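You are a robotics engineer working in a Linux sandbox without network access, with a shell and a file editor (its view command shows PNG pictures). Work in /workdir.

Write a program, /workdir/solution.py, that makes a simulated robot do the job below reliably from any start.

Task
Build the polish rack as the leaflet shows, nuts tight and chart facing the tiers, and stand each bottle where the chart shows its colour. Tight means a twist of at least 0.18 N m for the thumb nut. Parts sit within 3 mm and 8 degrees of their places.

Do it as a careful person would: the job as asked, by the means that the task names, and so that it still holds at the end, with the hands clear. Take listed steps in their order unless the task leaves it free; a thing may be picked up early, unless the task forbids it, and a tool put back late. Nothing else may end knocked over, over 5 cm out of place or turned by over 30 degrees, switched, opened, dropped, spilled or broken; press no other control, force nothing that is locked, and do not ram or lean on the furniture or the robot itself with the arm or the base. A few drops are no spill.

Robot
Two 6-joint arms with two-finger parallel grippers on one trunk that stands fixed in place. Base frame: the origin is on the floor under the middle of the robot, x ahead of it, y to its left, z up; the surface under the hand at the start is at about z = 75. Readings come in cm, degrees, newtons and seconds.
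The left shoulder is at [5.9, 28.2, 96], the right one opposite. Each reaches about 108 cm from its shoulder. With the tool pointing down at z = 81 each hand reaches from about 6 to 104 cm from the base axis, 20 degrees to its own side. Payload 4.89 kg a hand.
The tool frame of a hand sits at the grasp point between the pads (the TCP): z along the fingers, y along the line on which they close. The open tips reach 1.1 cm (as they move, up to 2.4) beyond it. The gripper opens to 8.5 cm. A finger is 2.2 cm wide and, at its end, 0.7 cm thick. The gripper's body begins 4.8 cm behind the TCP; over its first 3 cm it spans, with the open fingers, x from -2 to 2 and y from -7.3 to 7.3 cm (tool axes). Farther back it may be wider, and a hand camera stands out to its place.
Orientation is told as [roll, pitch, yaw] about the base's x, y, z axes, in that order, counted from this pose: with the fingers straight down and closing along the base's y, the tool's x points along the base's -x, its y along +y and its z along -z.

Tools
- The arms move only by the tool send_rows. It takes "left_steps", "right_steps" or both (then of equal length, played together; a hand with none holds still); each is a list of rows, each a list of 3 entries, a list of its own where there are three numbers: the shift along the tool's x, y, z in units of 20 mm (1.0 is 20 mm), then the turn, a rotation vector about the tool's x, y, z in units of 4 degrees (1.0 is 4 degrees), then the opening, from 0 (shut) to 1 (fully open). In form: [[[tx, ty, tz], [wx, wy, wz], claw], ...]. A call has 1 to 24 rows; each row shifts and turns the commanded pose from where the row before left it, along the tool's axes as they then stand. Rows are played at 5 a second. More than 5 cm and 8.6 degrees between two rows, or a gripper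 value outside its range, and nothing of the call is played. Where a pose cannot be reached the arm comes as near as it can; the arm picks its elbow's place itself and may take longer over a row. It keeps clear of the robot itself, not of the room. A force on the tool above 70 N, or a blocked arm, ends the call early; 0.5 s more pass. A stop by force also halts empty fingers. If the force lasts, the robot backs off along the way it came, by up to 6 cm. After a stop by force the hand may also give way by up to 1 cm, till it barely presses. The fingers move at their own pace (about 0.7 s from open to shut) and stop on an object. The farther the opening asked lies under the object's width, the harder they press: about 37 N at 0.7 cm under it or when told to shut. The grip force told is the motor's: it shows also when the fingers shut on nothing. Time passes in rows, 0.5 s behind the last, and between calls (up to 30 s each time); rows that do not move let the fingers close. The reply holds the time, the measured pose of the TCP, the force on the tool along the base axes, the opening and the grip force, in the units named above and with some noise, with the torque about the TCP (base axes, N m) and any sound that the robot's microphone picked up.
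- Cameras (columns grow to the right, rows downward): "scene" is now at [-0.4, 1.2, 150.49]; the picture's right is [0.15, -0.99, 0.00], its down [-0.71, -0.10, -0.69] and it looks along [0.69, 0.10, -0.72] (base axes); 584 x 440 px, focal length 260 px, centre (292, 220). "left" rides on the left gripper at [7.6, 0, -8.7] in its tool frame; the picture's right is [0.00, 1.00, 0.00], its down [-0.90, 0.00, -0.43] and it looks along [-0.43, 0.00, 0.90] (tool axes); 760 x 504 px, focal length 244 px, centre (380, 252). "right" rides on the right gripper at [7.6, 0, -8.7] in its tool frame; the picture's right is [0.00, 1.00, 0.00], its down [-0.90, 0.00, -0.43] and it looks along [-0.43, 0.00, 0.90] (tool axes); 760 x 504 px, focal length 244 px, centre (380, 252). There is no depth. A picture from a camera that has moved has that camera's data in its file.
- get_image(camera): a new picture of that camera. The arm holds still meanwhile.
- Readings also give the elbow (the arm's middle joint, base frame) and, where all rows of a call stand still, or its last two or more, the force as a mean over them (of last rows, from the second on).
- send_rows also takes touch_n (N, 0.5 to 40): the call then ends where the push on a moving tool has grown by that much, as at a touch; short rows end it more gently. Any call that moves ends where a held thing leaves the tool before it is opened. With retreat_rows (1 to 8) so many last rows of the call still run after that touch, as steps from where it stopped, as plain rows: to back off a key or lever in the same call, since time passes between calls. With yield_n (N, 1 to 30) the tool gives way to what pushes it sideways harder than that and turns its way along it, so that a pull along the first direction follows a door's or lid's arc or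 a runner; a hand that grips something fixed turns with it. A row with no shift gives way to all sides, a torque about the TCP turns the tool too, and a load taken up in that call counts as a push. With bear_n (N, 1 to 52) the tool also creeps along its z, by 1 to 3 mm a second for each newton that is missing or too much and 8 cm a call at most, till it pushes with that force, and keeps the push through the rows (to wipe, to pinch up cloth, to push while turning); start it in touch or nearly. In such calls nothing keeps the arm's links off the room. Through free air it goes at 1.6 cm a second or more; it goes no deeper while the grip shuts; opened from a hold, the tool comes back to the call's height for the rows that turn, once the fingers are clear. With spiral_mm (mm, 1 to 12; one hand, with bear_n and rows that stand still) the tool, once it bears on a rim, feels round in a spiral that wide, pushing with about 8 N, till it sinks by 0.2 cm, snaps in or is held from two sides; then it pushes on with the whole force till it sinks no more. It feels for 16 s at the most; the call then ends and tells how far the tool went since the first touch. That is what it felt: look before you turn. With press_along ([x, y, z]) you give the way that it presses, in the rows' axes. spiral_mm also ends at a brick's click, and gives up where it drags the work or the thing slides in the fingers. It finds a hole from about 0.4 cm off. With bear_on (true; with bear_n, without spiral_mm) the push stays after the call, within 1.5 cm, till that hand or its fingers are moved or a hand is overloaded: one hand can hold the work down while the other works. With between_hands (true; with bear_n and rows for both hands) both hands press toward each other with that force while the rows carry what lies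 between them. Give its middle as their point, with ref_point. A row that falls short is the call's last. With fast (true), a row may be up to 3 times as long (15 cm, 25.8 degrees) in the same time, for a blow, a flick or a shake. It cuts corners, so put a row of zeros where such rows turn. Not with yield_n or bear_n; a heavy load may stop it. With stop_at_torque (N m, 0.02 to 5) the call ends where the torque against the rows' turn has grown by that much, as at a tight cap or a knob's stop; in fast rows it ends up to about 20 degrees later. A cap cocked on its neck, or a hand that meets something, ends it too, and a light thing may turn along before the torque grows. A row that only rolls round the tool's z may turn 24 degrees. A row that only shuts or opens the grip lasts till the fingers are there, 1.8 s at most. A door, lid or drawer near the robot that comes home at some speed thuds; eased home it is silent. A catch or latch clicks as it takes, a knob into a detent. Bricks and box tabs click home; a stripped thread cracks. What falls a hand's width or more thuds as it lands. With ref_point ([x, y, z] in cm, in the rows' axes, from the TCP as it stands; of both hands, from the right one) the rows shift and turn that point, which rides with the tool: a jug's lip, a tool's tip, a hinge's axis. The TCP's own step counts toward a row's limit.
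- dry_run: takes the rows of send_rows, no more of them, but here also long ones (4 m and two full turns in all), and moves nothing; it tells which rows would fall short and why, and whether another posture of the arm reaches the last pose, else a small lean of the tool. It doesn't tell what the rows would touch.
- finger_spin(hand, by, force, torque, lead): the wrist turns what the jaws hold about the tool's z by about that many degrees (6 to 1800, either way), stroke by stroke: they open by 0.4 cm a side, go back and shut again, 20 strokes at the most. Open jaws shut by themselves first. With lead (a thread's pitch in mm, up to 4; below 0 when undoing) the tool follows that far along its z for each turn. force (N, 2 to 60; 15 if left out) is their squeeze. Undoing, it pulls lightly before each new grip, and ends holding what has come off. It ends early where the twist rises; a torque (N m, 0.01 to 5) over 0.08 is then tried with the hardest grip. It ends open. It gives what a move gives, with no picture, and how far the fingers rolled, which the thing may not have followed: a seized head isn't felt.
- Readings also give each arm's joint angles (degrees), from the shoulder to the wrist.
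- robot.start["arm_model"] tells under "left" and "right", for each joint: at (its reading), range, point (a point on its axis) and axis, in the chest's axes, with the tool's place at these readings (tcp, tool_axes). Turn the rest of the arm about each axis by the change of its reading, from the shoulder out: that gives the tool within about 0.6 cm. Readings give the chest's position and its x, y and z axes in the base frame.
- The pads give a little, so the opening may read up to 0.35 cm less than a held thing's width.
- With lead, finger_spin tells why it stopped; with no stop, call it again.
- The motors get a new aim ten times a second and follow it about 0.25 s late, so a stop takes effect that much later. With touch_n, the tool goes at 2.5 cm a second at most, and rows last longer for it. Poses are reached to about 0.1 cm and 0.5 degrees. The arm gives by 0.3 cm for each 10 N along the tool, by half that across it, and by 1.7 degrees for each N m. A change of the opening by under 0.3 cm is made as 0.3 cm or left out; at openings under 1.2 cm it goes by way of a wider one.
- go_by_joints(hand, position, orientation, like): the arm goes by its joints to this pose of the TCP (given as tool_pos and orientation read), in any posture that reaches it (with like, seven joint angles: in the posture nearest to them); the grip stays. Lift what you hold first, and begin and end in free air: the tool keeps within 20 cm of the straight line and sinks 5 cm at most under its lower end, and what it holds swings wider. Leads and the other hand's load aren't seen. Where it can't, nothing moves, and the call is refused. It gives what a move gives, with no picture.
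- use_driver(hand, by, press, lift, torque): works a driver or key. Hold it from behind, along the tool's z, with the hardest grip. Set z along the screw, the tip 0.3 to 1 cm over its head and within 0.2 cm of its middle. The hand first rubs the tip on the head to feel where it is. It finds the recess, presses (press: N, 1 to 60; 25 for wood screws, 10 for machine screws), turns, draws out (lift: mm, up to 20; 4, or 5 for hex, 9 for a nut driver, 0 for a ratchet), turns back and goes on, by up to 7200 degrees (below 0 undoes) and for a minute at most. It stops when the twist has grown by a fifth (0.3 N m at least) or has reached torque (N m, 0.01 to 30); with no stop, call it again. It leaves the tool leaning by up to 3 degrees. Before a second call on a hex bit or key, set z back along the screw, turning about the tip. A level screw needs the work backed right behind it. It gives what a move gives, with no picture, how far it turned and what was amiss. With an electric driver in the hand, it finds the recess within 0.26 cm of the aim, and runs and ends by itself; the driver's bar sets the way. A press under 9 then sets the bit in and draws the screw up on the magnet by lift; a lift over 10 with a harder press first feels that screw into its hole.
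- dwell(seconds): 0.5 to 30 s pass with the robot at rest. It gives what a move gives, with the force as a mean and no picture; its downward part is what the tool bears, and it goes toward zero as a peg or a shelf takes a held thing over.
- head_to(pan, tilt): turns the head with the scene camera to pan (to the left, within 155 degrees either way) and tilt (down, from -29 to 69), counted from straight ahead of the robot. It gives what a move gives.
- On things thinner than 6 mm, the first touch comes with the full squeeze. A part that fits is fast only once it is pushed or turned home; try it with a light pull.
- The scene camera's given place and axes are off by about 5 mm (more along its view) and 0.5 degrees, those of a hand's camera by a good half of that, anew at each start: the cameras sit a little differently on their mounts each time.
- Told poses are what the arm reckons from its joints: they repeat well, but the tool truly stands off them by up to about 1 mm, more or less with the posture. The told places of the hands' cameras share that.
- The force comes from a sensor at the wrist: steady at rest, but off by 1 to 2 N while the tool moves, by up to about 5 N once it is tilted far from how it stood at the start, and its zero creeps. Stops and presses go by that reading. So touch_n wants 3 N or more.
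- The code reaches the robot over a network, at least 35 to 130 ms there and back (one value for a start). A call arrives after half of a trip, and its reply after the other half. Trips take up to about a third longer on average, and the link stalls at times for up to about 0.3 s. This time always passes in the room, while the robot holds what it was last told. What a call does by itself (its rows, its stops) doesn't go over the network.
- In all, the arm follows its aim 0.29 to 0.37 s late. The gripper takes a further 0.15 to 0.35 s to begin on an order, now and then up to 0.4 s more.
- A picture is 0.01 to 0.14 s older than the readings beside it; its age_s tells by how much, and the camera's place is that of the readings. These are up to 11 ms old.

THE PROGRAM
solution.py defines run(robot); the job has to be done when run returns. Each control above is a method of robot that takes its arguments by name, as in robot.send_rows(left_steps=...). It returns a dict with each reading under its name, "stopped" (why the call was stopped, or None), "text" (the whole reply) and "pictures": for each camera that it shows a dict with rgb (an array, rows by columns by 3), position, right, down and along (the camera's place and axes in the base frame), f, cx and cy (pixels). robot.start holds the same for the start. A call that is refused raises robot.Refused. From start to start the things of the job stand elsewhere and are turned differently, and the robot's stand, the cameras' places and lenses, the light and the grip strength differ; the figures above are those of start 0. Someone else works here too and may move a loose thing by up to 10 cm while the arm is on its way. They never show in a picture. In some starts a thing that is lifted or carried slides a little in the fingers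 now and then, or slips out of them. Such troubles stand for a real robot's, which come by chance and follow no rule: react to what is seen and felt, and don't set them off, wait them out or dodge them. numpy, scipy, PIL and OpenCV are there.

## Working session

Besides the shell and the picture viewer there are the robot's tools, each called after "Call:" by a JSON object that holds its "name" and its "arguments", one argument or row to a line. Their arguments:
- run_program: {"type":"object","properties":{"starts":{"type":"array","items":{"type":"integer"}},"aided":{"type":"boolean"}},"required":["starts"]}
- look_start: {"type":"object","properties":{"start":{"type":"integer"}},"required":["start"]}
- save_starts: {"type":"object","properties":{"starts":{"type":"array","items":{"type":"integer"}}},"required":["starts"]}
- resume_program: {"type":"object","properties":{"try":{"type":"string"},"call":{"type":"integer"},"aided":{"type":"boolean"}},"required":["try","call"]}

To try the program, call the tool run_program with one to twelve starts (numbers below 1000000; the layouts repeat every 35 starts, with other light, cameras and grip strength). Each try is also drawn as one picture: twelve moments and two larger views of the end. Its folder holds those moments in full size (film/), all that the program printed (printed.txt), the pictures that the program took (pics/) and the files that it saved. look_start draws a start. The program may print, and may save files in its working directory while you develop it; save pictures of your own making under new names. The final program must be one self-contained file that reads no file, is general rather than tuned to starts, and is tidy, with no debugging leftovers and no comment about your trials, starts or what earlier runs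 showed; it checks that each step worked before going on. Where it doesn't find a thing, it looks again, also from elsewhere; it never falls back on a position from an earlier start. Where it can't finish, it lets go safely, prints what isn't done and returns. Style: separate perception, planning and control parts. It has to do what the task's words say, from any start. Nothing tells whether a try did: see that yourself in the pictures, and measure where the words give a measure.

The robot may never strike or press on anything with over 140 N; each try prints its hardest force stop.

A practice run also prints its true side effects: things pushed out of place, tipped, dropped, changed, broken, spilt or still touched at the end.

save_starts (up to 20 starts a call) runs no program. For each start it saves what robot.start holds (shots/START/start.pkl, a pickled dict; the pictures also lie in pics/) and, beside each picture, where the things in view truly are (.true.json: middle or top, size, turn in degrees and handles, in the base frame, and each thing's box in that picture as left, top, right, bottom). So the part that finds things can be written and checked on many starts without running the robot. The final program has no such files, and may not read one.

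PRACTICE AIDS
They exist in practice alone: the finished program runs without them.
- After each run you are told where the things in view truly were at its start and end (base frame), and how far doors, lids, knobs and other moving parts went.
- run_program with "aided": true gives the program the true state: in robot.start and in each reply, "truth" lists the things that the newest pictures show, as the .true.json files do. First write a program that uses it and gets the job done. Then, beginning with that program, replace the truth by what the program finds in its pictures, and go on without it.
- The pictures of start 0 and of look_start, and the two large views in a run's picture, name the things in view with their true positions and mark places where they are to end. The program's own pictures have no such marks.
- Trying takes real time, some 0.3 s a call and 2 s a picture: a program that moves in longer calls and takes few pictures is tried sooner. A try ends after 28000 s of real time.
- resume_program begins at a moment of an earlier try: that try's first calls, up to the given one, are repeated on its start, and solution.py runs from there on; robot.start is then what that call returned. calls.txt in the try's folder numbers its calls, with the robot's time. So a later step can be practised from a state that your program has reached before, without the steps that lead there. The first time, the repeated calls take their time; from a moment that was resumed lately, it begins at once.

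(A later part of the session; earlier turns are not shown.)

```bash
cd /workdir && sed -n 1,330p dev/p4_find.py
```

```text
# =============================================================================
# Perception: finding the parts
# =============================================================================

class Area:
    """A grid of places on the table; rows run along x and columns along y."""

    def __init__(self, centre, half_x, half_y, step=0.25):
        self.centre, self.half, self.step = np.array(centre[:2], float), np.array([half_x, half_y], float), step
        self.xs, self.ys = (middle + step * np.arange(-int(half / step), int(half / step) + 1)
                            for middle, half in zip(self.centre, self.half))

    def points(self, z):
        return np.stack(np.broadcast_arrays(self.xs[:, None], self.ys[None, :], z), axis=-1).astype(np.float32)

    def samples(self, z):
        return self.points(z)[::4, ::4].reshape(-1, 3)

    def grown(self, margin):
        return Area(self.centre, *(self.half + margin), self.step)


def material_shares(views, points, groups):
    """For each group of materials, the share of the views that show one of them at each point."""
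    member = np.array([[name in group for group in groups] for name in MATERIALS], np.float32)
    total, weight = 0.0, 0.5
    for view in views:
        pixels, depth = view.project(points)
        shown = (view.sample(pixels, view.open, cv2.INTER_NEAREST) > 0) & (depth > 3)
        nearness = shown * np.minimum(1600 / ((points - view.eye) ** 2).sum(axis=-1), 1).astype(np.float32)
        total = total + member[view.sample(pixels, view.materials, cv2.INTER_NEAREST)] * nearness[..., None]
        weight = weight + nearness
    return np.moveaxis(total / weight[..., None], -1, 0)


def edge_field(views, area, z):
    """How strongly the views agree on an edge at each place of a level plane.

    The layers are the brightness slope (2), the direction of level edges as a
    double angle (2), and the evidence of an upright edge (1).
    """
    points = area.points(z)
    total, weight = np.zeros((*points.shape[:2], 5), np.float32), np.full(points.shape[:2], 0.5, np.float32)
    for view in views:
        pixels, depth = view.project(points)
        flat = cv2.GaussianBlur(view.sample(pixels, view.log_rgb), None, 0.8)
        along_x, along_y = (cv2.Sobel(flat, -1, *order, scale=1 / 8) for order in ((0, 1), (1, 0)))
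        xx, yy, xy = ((first * second).mean(axis=2) for first, second in
                      ((along_x, along_x), (along_y, along_y), (along_x, along_y)))
        energy = xx + yy + 0.02 ** 2
        cosine, sine = (xx - yy) / energy, 2 * xy / energy
        offset = points - view.eye.astype(np.float32)
        squared = (offset ** 2).sum(axis=2)
        upright = -((offset[..., 0] ** 2 - offset[..., 1] ** 2) * cosine + 2 * offset[..., 0] * offset[..., 1] * sine)
        layers = [along_x.mean(axis=2) / np.sqrt(energy), along_y.mean(axis=2) / np.sqrt(energy), cosine, sine,
                  upright / (squared - 0.97 * offset[..., 2] ** 2)]
        shown = cv2.erode(view.sample(pixels, view.open, cv2.INTER_NEAREST), np.ones((5, 5))) * (depth > 3)
        sharpness = shown * np.minimum(view.focal * np.abs(offset[..., 2]) / squared / 5, 1) ** 2
        total += np.stack(layers, axis=-1) * sharpness[..., None]
        weight += sharpness
    return cv2.GaussianBlur(total / weight[..., None], None, 1.0)


def edge_template(shape, rest):
    """The edges of a resting part that show from above: places, normals in the plane, and their kind."""
    item, eye = Item(shape, rest), 1000 * Z + 0.1 * X
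    own_eye = transform(inverse(rest), eye)
    edges = np.concatenate([shape.edges, *(lathe_outline(*lathe, own_eye) for lathe in shape.lathes)])
    points, vectors = transform(rest, edges[:, 0]), edges[:, 1:6] @ rest[:3, :3].T
    upright = np.abs(vectors[:, 0, 2]) > 0.95
    on_top = (vectors[:, 2, 2] > 0.9) | (vectors[:, 4, 2] > 0.9) | ~vectors[:, 2].any(axis=1)
    level = (np.abs(vectors[:, 0, 2]) < 0.2) & on_top & ~hidden_by(item, eye, points + 0.1 * Z, -0.03)
    upright &= np.abs(points[:, 2] % 1.5 - 0.75) < 0.2
    points[upright, 2] = points[upright, 2] // 1.5 * 1.5 + 0.75
    normals = unit(np.cross(Z, vectors[:, 0]))
    normals *= np.where((normals * vectors[:, 1]).sum(axis=1) < 0, -1, 1)[:, None]
    signed = (edges[:, 6, 0] > 0) & (vectors[:, 2, 2] > 0.9)
    keep = level | upright
    return points[keep], normals[keep], signed[keep], upright[keep]


def likely_poses(shape, rest, views, area, count, yaws):
    """The places and turns of a resting part at which most of its edges meet edges in the views."""
    points, normals, signed, upright = edge_template(shape, rest)
    reach = int(np.linalg.norm(points[:, :2], axis=1).max() / area.step) + 2
    wide = area.grown(reach * area.step + 1e-6)
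    levels = np.round(points[:, 2] / 0.3) * 0.3
    fields = {z: [np.ascontiguousarray(layer) for layer in np.moveaxis(edge_field(views, wide, z), -1, 0)]
              for z in set(levels)}
    inside = transform(rest, shape.core)
    inside[:, 2] = inside[:, 2].round(1)
    fills = {z: material_shares(views, wide.points(z), [shape.materials])[0] for z in set(inside[:, 2])}
    rows, columns = len(area.xs), len(area.ys)
    best, best_yaw = np.full((rows, columns), -1e9, np.float32), np.zeros((rows, columns))
    for yaw in yaws:
        cells = np.round(transform(turn(Z, yaw), points)[:, :2] / area.step).astype(int) + reach
        angles = np.arctan2(normals[:, 1], normals[:, 0]) + np.radians(yaw)
        factors = np.column_stack([signed * np.cos(angles), signed * np.sin(angles),
                                   ~signed * np.cos(2 * angles), ~signed * np.sin(2 * angles), np.zeros(len(angles))])
        factors[upright] = 0, 0, 0, 0, 2
        score = np.zeros((rows, columns), np.float32)
        for (row, column), z, weights in zip(cells, levels, factors):
            for layer in np.flatnonzero(np.abs(weights) > 0.1):
                cv2.scaleAdd(fields[z][layer][row:row + rows, column:column + columns], weights[layer], score, score)
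        cells = np.round(transform(turn(Z, yaw), inside)[:, :2] / area.step).astype(int) + reach
        fill = sum(fills[z][row:row + rows, column:column + columns] for (row, column), z in zip(cells, inside[:, 2]))
        score *= (fill / len(inside)) ** 2
        best_yaw[score > best] = yaw
        best = np.maximum(best, score)
    peaks = np.argwhere(best == ndimage.maximum_filter(best, size=int(2.5 / area.step)))
    peaks = sorted(peaks, key=lambda peak: -best[tuple(peak)])[:count]
    return [(best[row, column] / len(points), level_pose((area.xs[row], area.ys[column], 0), best_yaw[row, column]) @ rest)
            for row, column in peaks]


def balance_colours(views, points, known_tone=(0, 0, 0)):
    """Sets each camera's tone of the table by the commonest tone that it shows at the points, which have a known one."""
    for mount in {view.mount for view in views}:
        tones = tone_of(np.concatenate([view.sample(view.project(points)[0], view.log_rgb)[view.shows(points)]
                                        for view in views if view.mount is mount]))
        if len(tones) > 50:
            commonest = np.median(tones, axis=0)
            for width in (0.12, 0.08, 0.05, 0.04, 0.03, 0.03, 0.03):
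                weights = np.exp(-0.5 * (((tones - commonest) * TONE_WEIGHTS / width) ** 2).sum(axis=1))
                commonest = np.average(tones, axis=0, weights=weights + 1e-12)
            mount.table_tone = commonest - known_tone
    for view in views:
        view.forget_materials()


@functools.cache
def bottle_probes():
    """Points inside a bottle and points around it, about its middle, with their weights."""
    def shell(gap):
        return np.concatenate([ring_points(np.interp(z, *np.transpose(BODY_PROFILE + CAP_PROFILE)) + gap, z, 6)
                               for z in (0.5, 1.7, 2.9, 4.6, 5.6, 6.7)])
    inner = shell(-0.45)
    outer = np.concatenate([shell(0.8), ring_points(0.7, -0.9, 4), ring_points(0.5, BOTTLE_HEIGHT + 0.9, 4)])
    weights = np.r_[np.full(len(inner), 1 / len(inner)), np.full(len(outer), -1 / len(outer))]
    return np.concatenate([inner, outer]) - Z * BOTTLE_HEIGHT / 2, weights


def bottle_in_votes(votes, corner, step, seed):
    """The bottle pose near the seed that holds most of a colour's votes, and how well it does so."""
    probes, weights = bottle_probes()
    turns = [np.eye(4)] + [turn(heading(yaw), tilt) for tilt in (35, 55, 75, 92) for yaw in range(0, 360, 20)]
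    poses = np.array([shift(*(seed + offset)) @ turned
                      for offset in itertools.product((-1.2, 0, 1.2), repeat=3) for turned in turns])
    for size in (0.6, 0.6, 0.4, 0.3, 0.2, 0.2, 0.1, 0.1):
        cells = (poses[:, :3, :3] @ probes.T + poses[:, :3, 3:] - corner[:, None]) / step
        scores = ndimage.map_coordinates(votes, cells.swapaxes(0, 1), order=1) @ weights
        best = poses[scores.argmax()]
        poses = np.array([best @ pose_from_step(size * np.array([*change, 0]) * (1, 1, 1, 0.3, 0.3, 0))
                          for change in itertools.product((-1, 0, 1), repeat=5)])
    return scores.max(), best @ shift(z=-BOTTLE_HEIGHT / 2)


def likely_bottles(colours, views, area):
    """For each colour, the bottle poses that fit its patches in the views best."""
    step = 0.6
    coarse = Area(area.centre, *area.half, step)
    points = np.stack([coarse.points(z) for z in TABLE_Z + step * np.arange(0.5, 32)], axis=2)
    for shares in material_shares(views, points, [[colour] for colour in colours]):
        votes = shares ** 2
        blobs = ndimage.gaussian_filter(votes, 1.5, mode="constant") - ndimage.uniform_filter(votes, (11, 11, 3))
        peaks = np.argwhere((blobs == ndimage.maximum_filter(blobs, size=7)) & (blobs > 0.04))
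        peaks = sorted(peaks, key=lambda peak: -blobs[tuple(peak)])[:8]
        found = [bottle_in_votes(votes, points[0, 0, 0], step, points[tuple(peak)]) for peak in peaks]
        yield sorted(found, key=lambda entry: -entry[0])[:4]


def nearest_views(item, views, count=5):
    core = transform(item.pose, item.shape.core)
    showing = [view for view in views if view.shows(core).mean() > 0.4]
    return sorted(showing, key=lambda view: np.linalg.norm(view.eye - item.middle))[:count]


def material_match(item, views, blockers):
    """The share of the item's core that shows its material; None where too little of it is in view."""
    core = transform(item.pose, item.shape.core)
    wanted = [MATERIALS.index(name) for name in item.materials]
    matches = []
    for view in views:
        seen = view.shows(core)
        for other in blockers:
            if other is not item and other.shape not in FIXTURES:
                seen &= ~hidden_by(other, view.eye, core, 0.1)
        matches.extend(np.isin(view.sample(view.project(core[seen])[0], view.materials, cv2.INTER_NEAREST), wanted))
    return float(np.mean(matches)) if len(matches) >= len(core) / 2 else None


def lowest_z(item):
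    return item.points[:, 2].min()


def upright_frame(item):
    """The frame, in the item's axes, that has the directions of the base frame."""
    return inverse(item.pose) @ shift(*item.middle)


def resting_heights(item, known):
    """The heights of the surfaces on which the item could be resting."""
    heights = [TABLE_Z, TRAY_Z] + [HOLDER_Z - TONGUE_DEPTH] * (item.shape is SIDE)
    return heights + [other.place[2] for other in known if other.shape is BASE and gap_to(other, item.points) < 0.8]


def refine(item, views, blockers):
    """Fits a roughly placed item; it is taken to lie flat on a surface unless the views say otherwise."""
    views, blockers = nearest_views(item, views), [other for other in blockers if other is not item]
    free = Item(item.shape, item.pose)
    if item.shape is not BOTTLE:
        fit([free], views, [freedom_about(upright_frame(item), LEVEL)], (8, 6, 4, 3), blockers)
    fit([free], views, [FREE], (6, 4, 3, 3, 2, 2), blockers)
    item.pose, item.support = free.pose, free.support
    axes = free.pose[:3, :3].T
    if item.shape is BOTTLE:
        axes = np.array([axes[2], unit(Z - axes[2] * axes[2, 2])])
    up = max([*axes, *-axes], key=lambda direction: direction[2])
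    lean = angle_between(up, Z)
    if lean > {NUT: 20, BOTTLE: 14}.get(item.shape, 10):
        return
    level = Item(item.shape, shift(*free.middle) @ turn(np.cross(up, Z), lean) @ shift(*-free.middle) @ free.pose)
    rises = [z - lowest_z(level) for z in resting_heights(level, blockers) if abs(z - lowest_z(level)) < 1.3]
    trials = [(Item(item.shape, raised(level.pose, rise)), FLAT, 0.1 - 0.05 * abs(rise)) for rise in rises]
    if all(abs(rise) > 0.5 for rise in rises):
        trials.append((level, LEVEL, 0.04))
    for trial, stiffness, favour in trials:
        fit([trial], views, [freedom_about(upright_frame(trial), stiffness)], FINE, blockers)
    rating, best = max(((trial.support + favour, trial) for trial, _, favour in trials), key=lambda entry: entry[0])
    is_level = lean < {NUT: 8, BOTTLE: 2}.get(item.shape, 0)
    if rating + 0.2 * is_level > free.support:
        item.pose, item.support = best.pose, best.support


def overlaps(item, others):
    solid = [other for other in others if other is not item and other.shape not in (HOLDER, LEAFLET, LAMP)]
    return clearance(transform(item.pose, item.shape.core), solid) < 0


def sureness(item, match):
    """A fit's worth from its edges and its material. Highlights change the latter, but only a bottle is told by it."""
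    by_edges_alone = 0.0 if item.shape is BOTTLE else min((item.support - 0.6) / 0.3, 1.0)
    return item.support * max(match or 0.0, by_edges_alone)


def credit(item, views, known):
    """How sure it is, from 0 to 1, that the item is where it has been fitted."""
    if item.support < 0.45 or lowest_z(item) < TABLE_Z - 0.7 or overlaps(item, known):
        return 0.0
    if lowest_z(item) > TRAY_Z + 1.2 and clearance(item.points, [other for other in known if other is not item]) > 0.8:
        return 0.0
    return sureness(item, material_match(item, nearest_views(item, views), known))


def sighting(item, view, known, leeway=0.5):
    """How well, from 0 to 1, one view shows the item just where it is thought to be; None if it is out of view."""
    match = material_match(item, [view], known)
    if match is None or len(visible_edges(view, item, known)[0]) < 20:
        return None
    trial = Item(item.shape, item.pose)
    fit([trial], [view], [freedom(0.1, 0.1, 0.1, 1, 1, 1)], FINE, [other for other in known if other is not item])
    return sureness(trial, match) * (np.linalg.norm(trial.middle - item.middle) < leeway)


HALF_TURN, FULL_TURN = np.arange(0, 180, 3), np.arange(0, 360, 4)
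RESTS = {
    BASE: [(shift(z=TABLE_Z + BASE_HEIGHT), HALF_TURN)],
    SIDE: [(shift(z=HOLDER_Z), FULL_TURN)],
    TIER: [(shift(z=z), HALF_TURN) for z in (TRAY_Z, TABLE_Z)],
    CHART: [(shift(z=z), HALF_TURN) for z in (TRAY_Z, TABLE_Z)],
    NUT: [(shift(z=z), [0]) for z in (TRAY_Z, TABLE_Z)],
}
END_OVER_END = shift(z=BOTTLE_HEIGHT - 1) @ turn(X, 180)
LEAST_CREDIT = 0.25


def find_parts(shape, rests, count, views, area, known):
    """Up to so many parts of a shape in the area, other than the known ones."""
    guesses = [guess for rest, yaws in rests for guess in likely_poses(shape, rest, views, area, count + 5, yaws)]
    guesses = [(score, Item(shape, pose)) for score, pose in sorted(guesses, key=lambda guess: -guess[0])]
    guesses = [(score, item) for score, item in guesses if score > 0 and not overlaps(item, known)][:2 * count + 3]
    for _, item in guesses:
        refine(item, views, known)
        if shape is CHART:
            face_print(item, views, known)
    found = []
    for _ in range(count):
        rated = [(score, credit(item, views, [*known, *found]), item) for score, item in guesses if item not in found]
        rated = [(np.sqrt(score) * sure, item) for score, sure, item in rated if sure >= LEAST_CREDIT]
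        if rated:
            found.append(max(rated, key=lambda entry: entry[0])[1])
    return found


def find_bottles(colours, views, area, known):
    """The bottles of these colours that stand, lean or lie in the area."""
    rivals = [[Item(BOTTLE, pose, colour) for _, pose in poses]
              for colour, poses in zip(colours, likely_bottles(colours, views, area))]
    found = []
    for candidates in filter(None, rivals):
        others = [*known, *(rival[0] for rival in rivals if rival and rival is not candidates)]
        candidates += [Item(BOTTLE, candidates[0].pose @ END_OVER_END, candidates[0].colour)]
        for item in candidates:
            item.pose = raised(item.pose, max(0, TABLE_Z - lowest_z(item)))
            refine(item, views, others)
        credits = [credit(item, views, others) for item in candidates]
        candidates.insert(0, candidates[int(np.argmax(credits))])
        if max(credits) >= LEAST_CREDIT:
            found.append(candidates[0])
    return found


def warmth_map(views, area):
    """How much warmer in tone than the table most views show each place at the height of the trays."""
    points, layers = area.points(TRAY_Z), []
    for view in views:
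        tones = tone_of(view.sample(view.project(points)[0], view.log_rgb)) - view.mount.table_tone
        hidden = ~view.shows(points) | (np.linalg.norm(points - view.eye, axis=-1) > 55)
        layers.append(np.ma.array(tones[..., 0] - tones[..., 1], mask=hidden))
    return np.ma.median(np.ma.array(layers), axis=0).filled(np.nan)


def find_tray(load, views):
    """The tray under those of the items that stand at its height; None if there is none."""
    marks = [item.middle for item in load if abs(lowest_z(item) - TRAY_Z) < 0.3]
    if not marks:
        return None
    area, reach, leeway = Area(np.mean(marks, axis=0), 30, 30, step=0.3), 62, 38
    warmth = warmth_map(views, area)
    evidence = np.select([np.abs(warmth) < 0.04, (warmth > 0.08) & (warmth < 0.3), np.isfinite(warmth)], [-2, 1, 0.7])
```

```bash
cd /workdir && sed -n 330,610p dev/p4_find.py
```

```text
    evidence = np.select([np.abs(warmth) < 0.04, (warmth > 0.08) & (warmth < 0.3), np.isfinite(warmth)], [-2, 1, 0.7])
    evidence = cv2.medianBlur(evidence.astype(np.float32), 5)
    for mark in marks:
        evidence[tuple(((mark[:2] - (area.xs[0], area.ys[0])) / area.step).astype(int).clip(0, len(area.xs) - 1))] = 600
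    first = len(area.xs) // 2 - leeway
    best_score, best = 3000 + 600 * len(marks), None
    for yaw in range(0, 180, 2):
        corners = transform(turn(Z, yaw), rectangle(*TRAY_HALF, 0))[:, 1::-1] / area.step + reach
        outline = cv2.fillConvexPoly(np.zeros((2 * reach + 1,) * 2, np.float32), corners.round().astype(np.int32), 1)
        scores = cv2.filter2D(evidence, -1, outline)[first:-first, first:-first]
        if scores.max() > best_score:
            row, column = np.add(np.unravel_index(scores.argmax(), scores.shape), first)
            best_score, best = scores.max(), Item(TRAY, level_pose((area.xs[row], area.ys[column], TRAY_Z), yaw))
    return best


def holders_of(sides):
    """The holders in which these sides stand."""
    return [Item(HOLDER, side.pose) for side in sides if abs(side.place[2] - HOLDER_Z) < 0.3 and tilt_of(side.pose) < 8]


def dot_votes(chart, views, blockers):
    """For each dot of the chart (rows from the bottom, columns from the left), how many pixels show each paint."""
    votes = np.zeros((len(DOT_HEIGHTS), len(DOT_YS), len(MATERIALS)))
    for view in views:
        if (unit(view.eye - chart.middle) @ chart.pose[:3, 0]) > -0.3:
            continue
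        for (row, z), (column, y) in itertools.product(enumerate(DOT_HEIGHTS), enumerate(DOT_YS)):
            points = transform(chart.pose, (-PANEL_HALF[0], y, z) + ring_points(0.35, 0, 8)[:, ::-1])
            seen = view.shows(points)
            for other in blockers:
                if other is not chart:
                    seen &= ~hidden_by(other, view.eye, points, 0.2)
            np.add.at(votes[row, column], view.sample(view.project(points[seen])[0], view.materials, cv2.INTER_NEAREST), 1)
    return votes[..., :len(PAINTS)]


def face_print(chart, views, blockers):
    """Turns the chart's pose round if its print shows on the other face."""
    turned = Item(CHART, chart.pose @ turn(Z, 180))
    if dot_votes(turned, views, blockers).sum() > dot_votes(chart, views, blockers).sum():
        chart.pose = turned.pose
        refine(chart, views, blockers)


def read_chart(chart, views, blockers):
    """The chart's colours in rows from the bottom and columns from the left; None unless all are plain to see."""
    votes = dot_votes(chart, views, blockers).reshape(len(PAINTS), -1)
    dots, paints = linear_sum_assignment(votes, maximize=True)
    if (votes[dots, paints] < np.maximum(6, 0.5 * votes.sum(axis=1))).any():
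        return None
    return np.array(list(PAINTS))[paints].reshape(len(DOT_HEIGHTS), -1).tolist()


def textured_points(views):
    """Places of picture features that are found in two views."""
    sift = cv2.SIFT_create(3000, contrastThreshold=0.02)
    features = [(view, *sift.detectAndCompute(view.rgb.mean(axis=2).astype(np.uint8), view.open)) for view in views]
    points = [np.zeros((0, 3))]
    for (first, spots, looks), (second, other_spots, other_looks) in itertools.combinations(features, 2):
        if min(len(spots), len(other_spots)) < 2:
            continue
        pairs = [best for best, next_best in cv2.BFMatcher().knnMatch(looks, other_looks, k=2)
                 if best.distance < 0.85 * next_best.distance]
        rays = first.rays(np.reshape([spots[pair.queryIdx].pt for pair in pairs], (-1, 2)))
        other_rays = second.rays(np.reshape([other_spots[pair.trainIdx].pt for pair in pairs], (-1, 2)))
        normals, baseline = np.cross(rays, other_rays), second.eye - first.eye
        spread = (normals ** 2).sum(axis=1) + 1e-9
        ranges = (np.cross(baseline, other_rays) * normals).sum(axis=1) / spread
        meet = (np.abs(unit(normals) @ baseline) < 0.4) & (spread > 0.03) & (ranges > 5) & (ranges < 70)
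        points.append(first.eye + ranges[meet, None] * rays[meet])
    return np.concatenate(points)


def find_leaflet(views):
    """The leaflet, as the leaning plane that holds most picture features, and the lamp beside it; [] if there is none."""
    points = textured_points(views)
    points = points[(points[:, 2] > TABLE_Z + 2) & (points[:, 2] < TABLE_Z + 35)]
    if len(points) < 40:
        return []
    groups = []
    for yaw, lean in itertools.product(range(-60, 61, 3), range(15, 46, 3)):
        depths = points @ (turn(Z, yaw) @ turn(Y, lean))[:3, 0]
        near = np.abs(depths[:, None] - depths[None, ::5]) < 0.6
        groups.append(near[:, near.sum(axis=0).argmax()])
    points = points[max(groups, key=np.sum)]
    if len(points) < 40:
        return []
    middle = points.mean(axis=0)
    normal = np.linalg.svd(points - middle, full_matrices=False)[2][2]
    pose = pose_along(middle, Z - normal * normal[2], normal * np.sign(normal[0]))
    across = np.percentile(transform(inverse(pose), points)[:, 1], (3, 97)).mean()
    foot = pose @ shift(0, across, (TABLE_Z - middle[2]) / pose[2, 2])
    return [Item(LEAFLET, foot), Item(LAMP, level_pose(place_of(foot), yaw_of(foot)))]


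def calibrate(mount, views, base, parts):
    """Finds how a camera sits on its mount, from its views of the base, which lies on the table, and of other parts."""
    views = [view for view in views if view.mount is mount]
    flat = level_pose((*base.place[:2], TABLE_Z + BASE_HEIGHT), yaw_of(base.pose))
    sightings = []
    for view in nearest_views(base, views, len(views)):
        seen = Item(BASE, flat)
        fit([seen], [view], [FLAT], (12, *COARSE_TO_FINE))
        if seen.support > 0.7:
            sightings.append((view, view.project(transform(seen.pose, BASE.core))[0]))

    def base_pose(steps):
        return flat @ level_pose((steps[6], steps[7], 0), steps[8])

    def misses(steps):
        mount.error = pose_from_step(steps[:6])
        core = transform(base_pose(steps), BASE.core)
        return np.concatenate([np.sqrt(MOUNT_FREEDOM) @ steps[:6] / 4, steps[6:] / 4,
                               *((view.project(core)[0] - pixels).ravel() for view, pixels in sightings)])

    steps = least_squares(misses, np.zeros(9), loss="soft_l1").x
    mount.error = pose_from_step(steps[:6])
    marks = [Item(BASE, base_pose(steps)), *(Item(part.shape, part.pose) for part in parts)]
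    fit(marks, views, [FLAT] + [freedom(1, 1, 1, 2, 2, 3)] * len(parts), (5, *FINE), mount=mount)


def cap_contrast(pose, view):
    """How plainly the end of a bottle's cap shows as an even disc."""
    height, radius = CAP_PROFILE[-1]
    middle = view.project(transform(pose, height * Z))[0]
    spokes = view.project(transform(pose, ring_points(radius, height, 40)))[0] - middle
    inside, outside = (middle + spokes + offset * unit(spokes) for offset in (-1.8, 1.8))
    shown = view.sample([inside, outside], view.open, cv2.INTER_NEAREST).all(axis=0)
    contrast = np.linalg.norm(view.sample(outside, view.log_rgb) - view.sample(inside, view.log_rgb), axis=1)
    disc = tone_of(view.sample(middle + 0.7 * spokes, view.log_rgb)) * (1, 1, 0.7)
    unevenness = np.linalg.norm(disc - np.median(disc, axis=0), axis=1).mean()
    return np.sqrt(contrast[shown].clip(max=1)).sum() / max(shown.sum(), 16) - unevenness


def cap_sag(pose, view):
    """How far a held bottle, seen from above its cap, has sunk from the pose."""
    sags = np.arange(-0.25, 2.8, 0.05)
    slight = sags < 0.27
    best = np.argmax([cap_contrast(raised(pose, -sag), view) for sag in sags] + 0.12 * slight)
    return 0.0 if slight[best] else sags[best]


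def fit_held(item, view, known):
    """Fits a part that lies between the pads; it may have slid along them or swung about their closing line."""
    end_on = item.shape is BOTTLE and angle_between(item.pose[:3, 2], -view.tool[:3, 2]) < 30
    start = raised(item.pose, -cap_sag(item.pose, view)) if end_on else item.pose
    pads = inverse(start) @ view.tool @ shift(z=1.2)
    others = [other for other in known if other is not item]
    play, proof = (0.02, 0.18) if item.shape is BOTTLE else (0.1, 0.06)
    best = firm = Item(item.shape, start)
    fit([firm], [view], [freedom_about(pads, freedom(play, play / 2, 0.01, 0.1, 0.1, 0.2))], blockers=others)
    if not end_on:
        slides = itertools.product((0, 0.6, 1.2, 1.8, 2.4), (0, -7, 7, -15, 15)) if firm.support < 0.7 else [(0, 0)]
        for sag, swing in slides:
            trial = Item(item.shape, raised(start @ pads @ turn(Y, swing) @ inverse(pads), -sag))
            fit([trial], [view], [freedom_about(pads, freedom(0.4, 0.05, 0.4, 0.1, 4, 0.2))], blockers=others)
            if trial.support > max(best.support + 0.02 * sag, firm.support + proof):
                best = trial
    item.pose, item.support = best.pose, best.support


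@functools.cache
def rack_shape(parts):
    """One shape for the parts, each given with its place in the base's axes."""
    rack = Shape("rack", ("wood", "brass", "white", "glare"))
    rack.core = np.concatenate([shape.core + place for shape, place in parts])
    for shape, place in parts:
        edges = shape.edges.copy()
        edges[:, 0] += place
        rack.edges = np.concatenate([rack.edges, edges])
        rack.boxes += [(low + place, high + place) for low, high in shape.boxes]
        rack.lathes += [(centre + np.multiply(place, (1, 1, 0)), profile + (place[2], 0)) for centre, profile in shape.lathes]
    return rack


class Scene:
    """What is known of the things on the table."""

    PART_COUNTS = {TIER: 3, CHART: 1, SIDE: 2, NUT: 2}

    def __init__(self):
        self.items = []

    def of_shape(self, shape):
        return [item for item in self.items if item.shape is shape]

    def loose(self, shape, colour=""):
        return [item for item in self.of_shape(shape) if item.seat is None and item.colour == colour]

    def without(self, *left_out):
        return [item for item in self.items if item not in left_out]

    @property
    def base(self):
        return self.of_shape(BASE)[0]

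    @property
    def built(self):
        return [item for item in self.items if item.seat is not None]

    @property
    def frame(self):
        """The built parts that make up the rack's outline."""
        return [item for item in self.built if item.shape not in (NUT, BOTTLE)]

    @property
    def lacking_colours(self):
        return [colour for colour in PAINTS if colour not in [item.colour for item in self.items]]

    def lacking(self, shape):
        return len(self.lacking_colours) if shape is BOTTLE else self.PART_COUNTS[shape] - len(self.of_shape(shape))

    def find_lacking(self, views, area, shapes=(TIER, CHART, SIDE, BOTTLE, NUT)):
        """Looks in the area for what is not known yet; returns whether nothing of these shapes lacks any more."""
        for shape in filter(self.lacking, shapes):
            if shape is BOTTLE:
                self.items += find_bottles(self.lacking_colours, views, area, self.items)
            else:
                self.items += find_parts(shape, RESTS[shape], self.lacking(shape), views, area, self.items)
        return not any(map(self.lacking, shapes))

    def confirm(self, item, views):
        """Fits the item near where it was; returns whether the views, and above all the last one, show it there."""
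        refine(item, views, self.items)
        last = sighting(item, views[-1], self.items)
        return credit(item, views, self.items) >= LEAST_CREDIT and (last is None or last >= LEAST_CREDIT)

    def unseen(self, views, built=False):
        """The parts, loose or built in, that the views ought to show in their places but do not."""
        missed = []
        for item in self.items:
            if item.shape not in (BASE, *FIXTURES) and (item.seat is not None) == built:
                near = [view for view in views if np.linalg.norm(view.eye - item.middle) < 45]
                ratings = [rating for view in near if (rating := sighting(item, view, self.items)) is not None]
                if ratings and max(ratings) < (0.35 if built else 0.2):
                    missed.append(item)
        return missed

    def forget_unseen(self, views):
        self.items = self.without(*self.unseen(views))

    def on_base(self):
        """The loose bottles that lie on the base or reach over it."""
        return [item for item in self.of_shape(BOTTLE) if item.seat is None
                and (np.abs(transform(inverse(self.base.pose), item.points)[:, :2]) < np.subtract(BASE_HALF, 0.3)).all(axis=1).any()]

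    def rack(self):
        return Item(rack_shape(tuple((item.shape, tuple(place_of(item.seat))) for item in self.frame)), self.base.pose)

    def put_rack(self, pose):
        for item in self.built:
            item.pose = pose @ item.seat

    def build_in(self, item, seat):
        item.seat, item.pose = seat, self.base.pose @ seat

    def track_rack(self, views):
        """Fits the rack near where it was; returns whether it is there."""
        rack = self.rack()
        fit([rack], views, [freedom(z=0.1, roll=0.02, pitch=0.02)], blockers=self.without(*self.frame))
        if rack.support > 0.5:
            self.put_rack(rack.pose)
        return rack.support > 0.5

    def find_rack(self, views, area):
        """Looks for the rack anywhere in the area; returns whether it is found."""
        shape, yaws = self.rack().shape, HALF_TURN - 90 + yaw_of(self.base.pose)
        rests = [(shift(z=TABLE_Z + BASE_HEIGHT), yaws if len(self.frame) == 1 else FULL_TURN)]
        for rack in find_parts(shape, rests, 1, views, area, []):
            self.put_rack(rack.pose)
            return True
        return False
```

```bash
cd /workdir && cat dev/p5_planning.py
```

```text
# =============================================================================
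# Planning
# =============================================================================

class Kinematics:
    """One arm's chain of joints, as the robot describes it."""

    def __init__(self, model, chest):
        self.moving = [index for index, (low, high) in enumerate(model["range"]) if high > low]
        self.rest = np.array(model["at"])[self.moving]
        self.limits = np.array(model["range"])[self.moving]
        self.points = transform(chest, np.array(model["point"])[self.moving])
        self.axes = unit(np.array(model["axis"])[self.moving] @ chest[:3, :3].T)
        self.tool = chest @ pose_from_axes(model["tcp"], *model["tool_axes"])

    def chain(self, joints):
        """The joints' points and axes, and the tool's pose."""
        turns = Rotation.from_rotvec(self.axes * np.radians(joints - self.rest)[:, None]).as_matrix()
        moved, points, axes = np.eye(4), [], []
        for point, axis, rotation in zip(self.points, self.axes, turns):
            points.append(transform(moved, point))
            axes.append(moved[:3, :3] @ axis)
            link = shift(*(point - rotation @ point))
            link[:3, :3] = rotation
            moved = moved @ link
        return np.array(points), np.array(axes), moved @ self.tool

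    def solve(self, pose, joints):
        """The joint angles near the given ones that reach the pose; None where there are none."""
        for _ in range(25):
            points, axes, tool = self.chain(joints)
            error = (step_between(tool, pose).reshape(2, 3) @ tool[:3, :3].T * [[1], [30]]).ravel()
            if np.abs(error).max() < 0.1:
                inside = (joints > self.limits[:, 0] + 3) & (joints < self.limits[:, 1] - 3)
                return joints if inside.all() else None
            jacobian = np.vstack([np.cross(axes, place_of(tool) - points).T, 30 * axes.T])
            step = np.degrees(np.linalg.solve(jacobian.T @ jacobian + np.eye(6), jacobian.T @ error))
            joints = joints + step / max(1, np.abs(step).max() / 25)
        return None

    def link_points(self, joints):
        """Points along the middle of the forearm and of the wrist's three housings, and the wrist's corners."""
        points, _, tool = self.chain(joints)
        corners = points[3], points[4], transform(tool, (0, 0, (points[4] - place_of(tool)) @ tool[:3, 2])), points[5]
        housings = [np.linspace(start - HOUSING_OVERHANG * unit(end - start), end, 6)
                    for start, end in itertools.pairwise(corners)]
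        return np.concatenate([np.linspace(points[2], points[3], 12), *housings]), np.array(corners)


ELBOW, LEAST_BEND, MOST_BEND = 2, 22, 146
HOUSING_OVERHANG, LINK_GAP, LEAST_WRIST_X = 3.5, 6.3, 25.0
CARRY_Z = TRAY_Z + BOTTLE_HEIGHT + 2


def swept_points(poses, opening, load=None):
    """The points of a hand, and of its load, at these poses."""
    points = hand_points(round(opening, 1))
    if load is not None:
        points = np.concatenate([points, load])
    return np.concatenate([transform(pose, points) for pose in poses])


def hand_clearance(poses, opening, obstacles, load=None):
    """The least gap to the obstacles and the table for a hand, with the points of its load, at these poses."""
    swept = swept_points(poses, opening, load)
    return min(clearance(swept, obstacles), swept[:, 2].min() - TABLE_Z)


def lifted_clear(pose, opening, obstacles, load=None, gap=1.2):
    """The pose, raised as far as it takes to keep the gap to the obstacles."""
    while hand_clearance([pose], opening, obstacles, load) < gap:
        pose = raised(pose, 1.0)
    return pose


def tool_pose(position, yaw, lean=(0, 0, 0)):
    """A hand that points down, is turned by yaw and then leant by a rotation vector in radians."""
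    return pose_from_step(np.r_[position, lean]) @ turn(Z, yaw) @ POINTING_DOWN


def yaw_and_lean(pose):
    back = -pose[:3, 2]
    lean = unit(np.cross(Z, back)) * np.radians(angle_between(Z, back))
    return yaw_of(pose_from_step(np.r_[0, 0, 0, -lean]) @ pose @ POINTING_DOWN), lean


def line_between(start, end, long_way=False, spacing=4.0, turning=7.5):
    """The poses along a straight move, without the start."""
    (first_yaw, first_lean), (last_yaw, last_lean) = yaw_and_lean(start), yaw_and_lean(end)
    swing = wrapped(last_yaw - first_yaw)
    if long_way:
        swing -= 360 * np.sign(swing)
    degrees = np.hypot(swing, np.degrees(np.linalg.norm(last_lean - first_lean)))
    count = int(max(1, np.ceil(distance(start, end) / spacing), np.ceil(degrees / turning)))
    return [tool_pose(place_of(start) + share * (place_of(end) - place_of(start)), first_yaw + share * swing,
                      first_lean + share * (last_lean - first_lean)) for share in np.arange(1, count + 1) / count]


def joints_after(kinematics, joints, path, obstacles=()):
    """The joint angles at the path's end; None if the arm cannot follow it or its links would touch something."""
    for pose in path[3:-1:4] + path[-1:]:
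        joints = kinematics.solve(pose, joints)
        if joints is None:
            return None
        links, wrist = kinematics.link_points(joints)
        gap = min(clearance(links, obstacles, LINK_GAP), links[:, 2].min() - TABLE_Z)
        if gap < LINK_GAP or wrist[:3, 0].min() < LEAST_WRIST_X:
            return None
    return joints


def joints_at(kinematics, joints, start, goal, obstacles):
    """The joint angles at the goal, if the arm can turn there one way round or the other and stand there; else None."""
    for long_way in (False, True):
        end = joints_after(kinematics, joints, line_between(start, goal, long_way))
        if end is not None:
            return joints_after(kinematics, end, [goal], obstacles)
    return None


@dataclass
class Route:
    """A way up, the rest of the way, and the joint angles at its end."""
    up: list
    onward: list
    joints: np.ndarray


def plan_hop(kinematics, joints, start, goal, opening, obstacles, load):
    """The lowest route up, across and down that keeps clear of the obstacles; None if there is none."""
    short = np.linalg.norm((place_of(goal) - place_of(start))[:2]) < 10 and turn_between(start, goal) < 30
    at_ends = min(2.0, *(hand_clearance([pose], opening, obstacles, load) - 0.2 for pose in (start, goal)))
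    lower, higher = sorted((start[2, 3], goal[2, 3]))
    for height in (lower, *np.arange(lower + 3, higher, 3), *np.arange(higher, higher + 30, 2.0)):
        margin = 2.5 if not short else at_ends if height == lower else max(at_ends, 1.0)
        over_start, over_goal = (raised(pose, max(0.0, height - pose[2, 3])) for pose in (start, goal))
        up = [*line_between(start, over_start), over_start] if distance(start, over_start) > 0.01 else []
        down = [over_goal, *line_between(over_goal, goal)] if distance(goal, over_goal) > 0.01 else []
        for long_way in (False,) if short else (False, True):
            swept = swept_points(line_between(over_start, over_goal, long_way, spacing=1.5, turning=6.0), opening, load)
            if swept[:, 2].min() < (TABLE_Z + margin if short else CARRY_Z) or clearance(swept, obstacles) < margin:
                break
            across = line_between(over_start, over_goal, long_way, spacing=3.0 if short else 4.0)
            end = joints_after(kinematics, joints, up, obstacles)
            if end is None:
                return None
            for leg in (across, down):
                end = None if end is None else joints_after(kinematics, end, leg, obstacles)
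            if end is not None:
                return Route(up, across + down, end)
    return None


def plan_route(kinematics, joints, start, goal, opening, obstacles, load=None):
    """A clear route; near the end of the arm's reach it may lead by gates nearer to the shoulder. None if there is none."""
    def gates(pose):
        ways = unit((kinematics.points[0] - place_of(pose)) * (1, 1, 0)), -X
        poses = [shift(*9 * way) @ pose for way in ways]
        return [[]] + [[gate] for gate in poses if hand_clearance([gate], opening, obstacles, load) > 0.5]

    for leaving, arriving in sorted(itertools.product(gates(start), gates(goal)), key=lambda pair: len(sum(pair, []))):
        route = None
        for first, second in itertools.pairwise([start, *leaving, *arriving, goal]):
            hop = plan_hop(kinematics, route.joints if route else joints, first, second, opening, obstacles, load)
            route = hop if None in (hop, route) else Route(route.up, [*route.onward, first, *hop.up, *hop.onward], hop.joints)
            if route is None:
                break
        else:
            return route
    return None


@dataclass(frozen=True, eq=False)
class Grasp:
    """The tool's pose in a part's axes, the part's width there, and the opening with which the hand comes."""
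    tool: np.ndarray
    width: float
    opening: float
    cost: float


def grasp_at(tips, turned, width, opening, cost=0.0):
    """A grasp with the finger tips at a point; the hand comes from above and closes along y before it is turned."""
    return Grasp(shift(*tips) @ turned @ shift(z=tip_reach(width)) @ POINTING_DOWN, width, opening, cost)


def bottle_grasps():
    """Grasps on the cap or the body, along the bottle or aslant; a lean below zero is toward the camera."""
    leans = {-12: 0.0, 0: 0.05, 12: 0.2, -25: 0.3, 25: 0.4, -45: 0.6, -60: 0.8, 45: 0.9, 60: 1.0, -75: 1.2, 75: 1.3,
             -90: 1.4, 90: 1.5}
    for lean, cost in leans.items():
        sine, cosine = np.sin(np.radians(abs(lean))), np.cos(np.radians(lean))
        for lowest, radius, beyond, spare, extra in ((4.4, CAP_RADIUS, 0.85, 1.5, 0.0), (4.4, CAP_RADIUS, 0.6, 0.8, 0.6),
                                                     (1.8, BOTTLE_RADIUS, 0.85, 1.0, 1.0)):
            aside = (beyond - 1.1 * cosine) * -np.sign(lean) * (abs(lean) > 30)
            yield grasp_at((aside, 0, lowest + 1.1 * sine), turn(Y, lean), 2 * radius, 2 * radius + spare, cost + extra)


GRASPS = {
    SIDE: [grasp_at((2.0, 0, 5.2), turn(Z, yaw), SIDE_THICKNESS, 3.2, cost) for yaw, cost in ((0, 0.0), (180, 0.6))],
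    TIER: [grasp_at((0, y, z), turn(Z, 90), 2 * TIER_HALF[0], opening, abs(y) / 4 + 2 * (z - 0.45) + 0.6 * (5.8 - opening))
           for y in (0, 2.3, -2.3, 4.6, -4.6) for z in (0.45, 0.9) for opening in (5.8, 5.0)],
    CHART: [grasp_at((0, -2 * np.sin(np.radians(lean)), 6.2 + abs(lean) / 50), turn(X, -lean) @ turn(Z, yaw),
                     2 * PANEL_HALF[0], 2.6, abs(lean) / 25)
            for lean in (0, 20, -20, 35, -35) for yaw in (90, -90)],
    NUT: [grasp_at((0, 0, 0.7), np.eye(4), 2.65, opening, cost) for opening, cost in ((4.0, 0.0), (3.4, 0.5))],
    BOTTLE: list(bottle_grasps()),
}
SPINS = {SIDE: [0], CHART: [0], TIER: [0, 180], NUT: range(0, 360, 15), BOTTLE: range(0, 360, 15)}
NUT_SWING = 45
UPRIGHT, LYING = np.eye(4), shift(z=BOTTLE_RADIUS) @ turn(Y, 90) @ shift(z=-BOTTLE_HEIGHT / 2)
LIFT, HOVER, STANDOFF = 2.5, 4.0, 5.5


def is_fallen(item):
    return item.shape is BOTTLE and tilt_of(item.pose) > 10


def like_poses(shape, pose):
    """The poses in which a part looks and fits the same; a fallen bottle's come with a level y axis first."""
    if is_fallen(Item(shape, pose)):
        pose = pose_along(place_of(pose), pose[:3, 2], Z)
    return [pose @ turn(Z, spin) for spin in SPINS[shape]]


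def stance_gap(tools, opening, obstacles):
    """The least gap to the obstacles for a hand that comes straight down to these poses; trays are merely not entered."""
    low = swept_points(tools, opening)
    over_floor = min(low[:, 2].min() - TABLE_Z, clearance(low, [item for item in obstacles if item.shape is TRAY]))
    swept = np.concatenate([low + rise * Z for rise in (0.0, 1.5, 3.0, 5.0)])
    gap = clearance(swept, [item for item in obstacles if item.shape is not TRAY], enough=2.0)
    return gap if over_floor > 0.15 else min(gap, 2 * over_floor - 0.3)


def hidden_share(item, tool, obstacles):
    """How much of the item the obstacles hide from a hand that hovers over this pose."""
    eye, core = place_of(raised(tool, HOVER) @ CAMERA_IN_TOOL), transform(item.pose, item.shape.core)
    core = np.concatenate([core, core + HOVER * Z])
    tall = [other for other in obstacles if other.shape in (SIDE, CHART, LEAFLET)]
    return np.any([np.zeros(len(core), bool), *(hidden_by(other, eye, core, 0.3) for other in tall)], axis=0).mean()


@dataclass
class Stance:
    """A part's pose as the hand takes or places it, the cost of that, and the arm's joint angles just above."""
    pose: np.ndarray
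    cost: float
    joints: np.ndarray


@dataclass(frozen=True)
class Limits:
    """What a transfer has to keep to: the hand's gap to other things, and its lean and swing where it sets down."""
    gap: float = 0.2
    lean: float = 68.0
    swing: int = 0


def best_stance(arm, shape, poses, grasp, obstacles, limits, budget=np.inf):
    """The best of a part's poses for this grasp; None if none is within the budget."""
    rated = []
    for pose in poses:
        tool = pose @ grasp.tool
        yaw, lean = yaw_and_lean(tool)
        if np.degrees(np.linalg.norm(lean)) < limits.lean:
            rated.append((0.8 * (lean @ lean) + abs(yaw) / 600 + 3 * abs(tool[2, 1]), pose))
    best = None
    for cost, pose in sorted(rated, key=lambda entry: entry[0]):
        if cost >= budget:
            break
        angles = np.linspace(-limits.swing, limits.swing, limits.swing // 9 + 1)
        tools = [pose @ turn(Z, angle) @ grasp.tool for angle in angles]
        gap = stance_gap(tools, grasp.opening, obstacles)
        cost += 3 * np.exp(-2 * gap)
        if gap < limits.gap or cost >= budget:
            continue
        cost += 4 * hidden_share(Item(shape, pose), tools[-1], obstacles)
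        joints = joints_at(arm.kinematics, arm.joints, arm.aim, raised(tools[-1], STANDOFF), obstacles)
        if cost >= budget or joints is None or not LEAST_BEND < joints[ELBOW] < MOST_BEND:
            continue
        nearby = line_between(tools[-1], tools[0]), [tools[-1] @ shift(z=-STANDOFF)]
        if all(joints_after(arm.kinematics, joints, path, obstacles) is not None for path in nearby):
            best, budget = Stance(pose, cost, joints), cost - 0.05
    return best


@dataclass
class Transfer:
    """How a part is taken from one pose to another."""
    grasp: Grasp
    start: np.ndarray
    goal: np.ndarray


def plan_transfer(arm, item, goals, obstacles, limits, tried=()):
    """The best way for the arm to bring the item to one of the goals; None if there is none.

    A grasp counts as worse for each time that it has been tried in vain.
    """
    shape, choices, budget = item.shape, [], 14.0
    starts, goals = like_poses(shape, item.pose), [pose for goal in goals for pose in like_poses(shape, goal)]
    for grasp in sorted(GRASPS[shape], key=lambda grasp: grasp.cost):
        cost = grasp.cost + 0.4 * tried.count(grasp) ** 2
        if all(angle_between((goal @ grasp.tool)[:3, 2], -Z) > limits.lean for goal in goals):
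            continue
        taking = best_stance(arm, shape, starts, grasp, obstacles, Limits(limits.gap), budget - cost)
        placing = taking and best_stance(arm, shape, goals, grasp, obstacles, limits, budget - cost - taking.cost)
        if placing:
            choices.append((cost + taking.cost + placing.cost, grasp, taking, placing))
            budget = min(budget, choices[-1][0] + 0.5)
    for _, grasp, taking, placing in sorted(choices, key=lambda choice: choice[0])[:3]:
        lifted, hovering = raised(taking.pose, LIFT), raised(placing.pose @ turn(Z, limits.swing), HOVER + 0.5)
        load = transform(inverse(grasp.tool), surface_points(shape))
        if plan_route(arm.kinematics, taking.joints, lifted @ grasp.tool, hovering @ grasp.tool, grasp.width, obstacles, load):
            return Transfer(grasp, taking.pose, placing.pose)
    return None


def free_spots(shape, rest, tray, obstacles):
    """A few poses on a tray in which a part, resting so, is farthest from other things."""
    solid = [item for item in obstacles if item.shape is not TRAY]
    points = transform(rest, surface_points(shape)[::3])
    is_round = shape in (NUT, BOTTLE) and abs(rest[2, 2]) > 0.9
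    border = 1.5 if shape in (TIER, CHART) else -1.0 if is_round else -3.0
    spots = []
    for x, y in itertools.product(*(np.arange(2.5 - half, half - 2.4, 1.5) for half in TRAY_HALF)):
        for yaw in (0,) if is_round else (0, 90, 180, 270):
            pose = tray.pose @ level_pose((x, y, 0), yaw)
            if (np.abs(transform(level_pose((x, y, 0), yaw), points)[:, :2]) < np.add(TRAY_HALF, border)).all():
                spots.append((clearance(transform(pose, points), solid, enough=6.0), pose @ rest))
    chosen = []
    for room, spot in sorted(spots, key=lambda entry: -entry[0] + 0.02 * distance(entry[1], shift(62, 0, TRAY_Z))):
        if room > 1.2 and all(distance(spot, other) > 5 or turn_between(spot, other) > 45 for other in chosen):
            chosen.append(spot)
    return chosen[:4 if is_round else 8]


def lookouts(centre, places, side="left"):
    """Hand poses for looking down from places (x, y, height, yaw) about a centre; mirrored for the right hand."""
    sign = 1 if side == "left" else -1
    return [tool_pose((centre[0] + x, centre[1] + sign * y, TABLE_Z + height), sign * yaw) for x, y, height, yaw in places]
```

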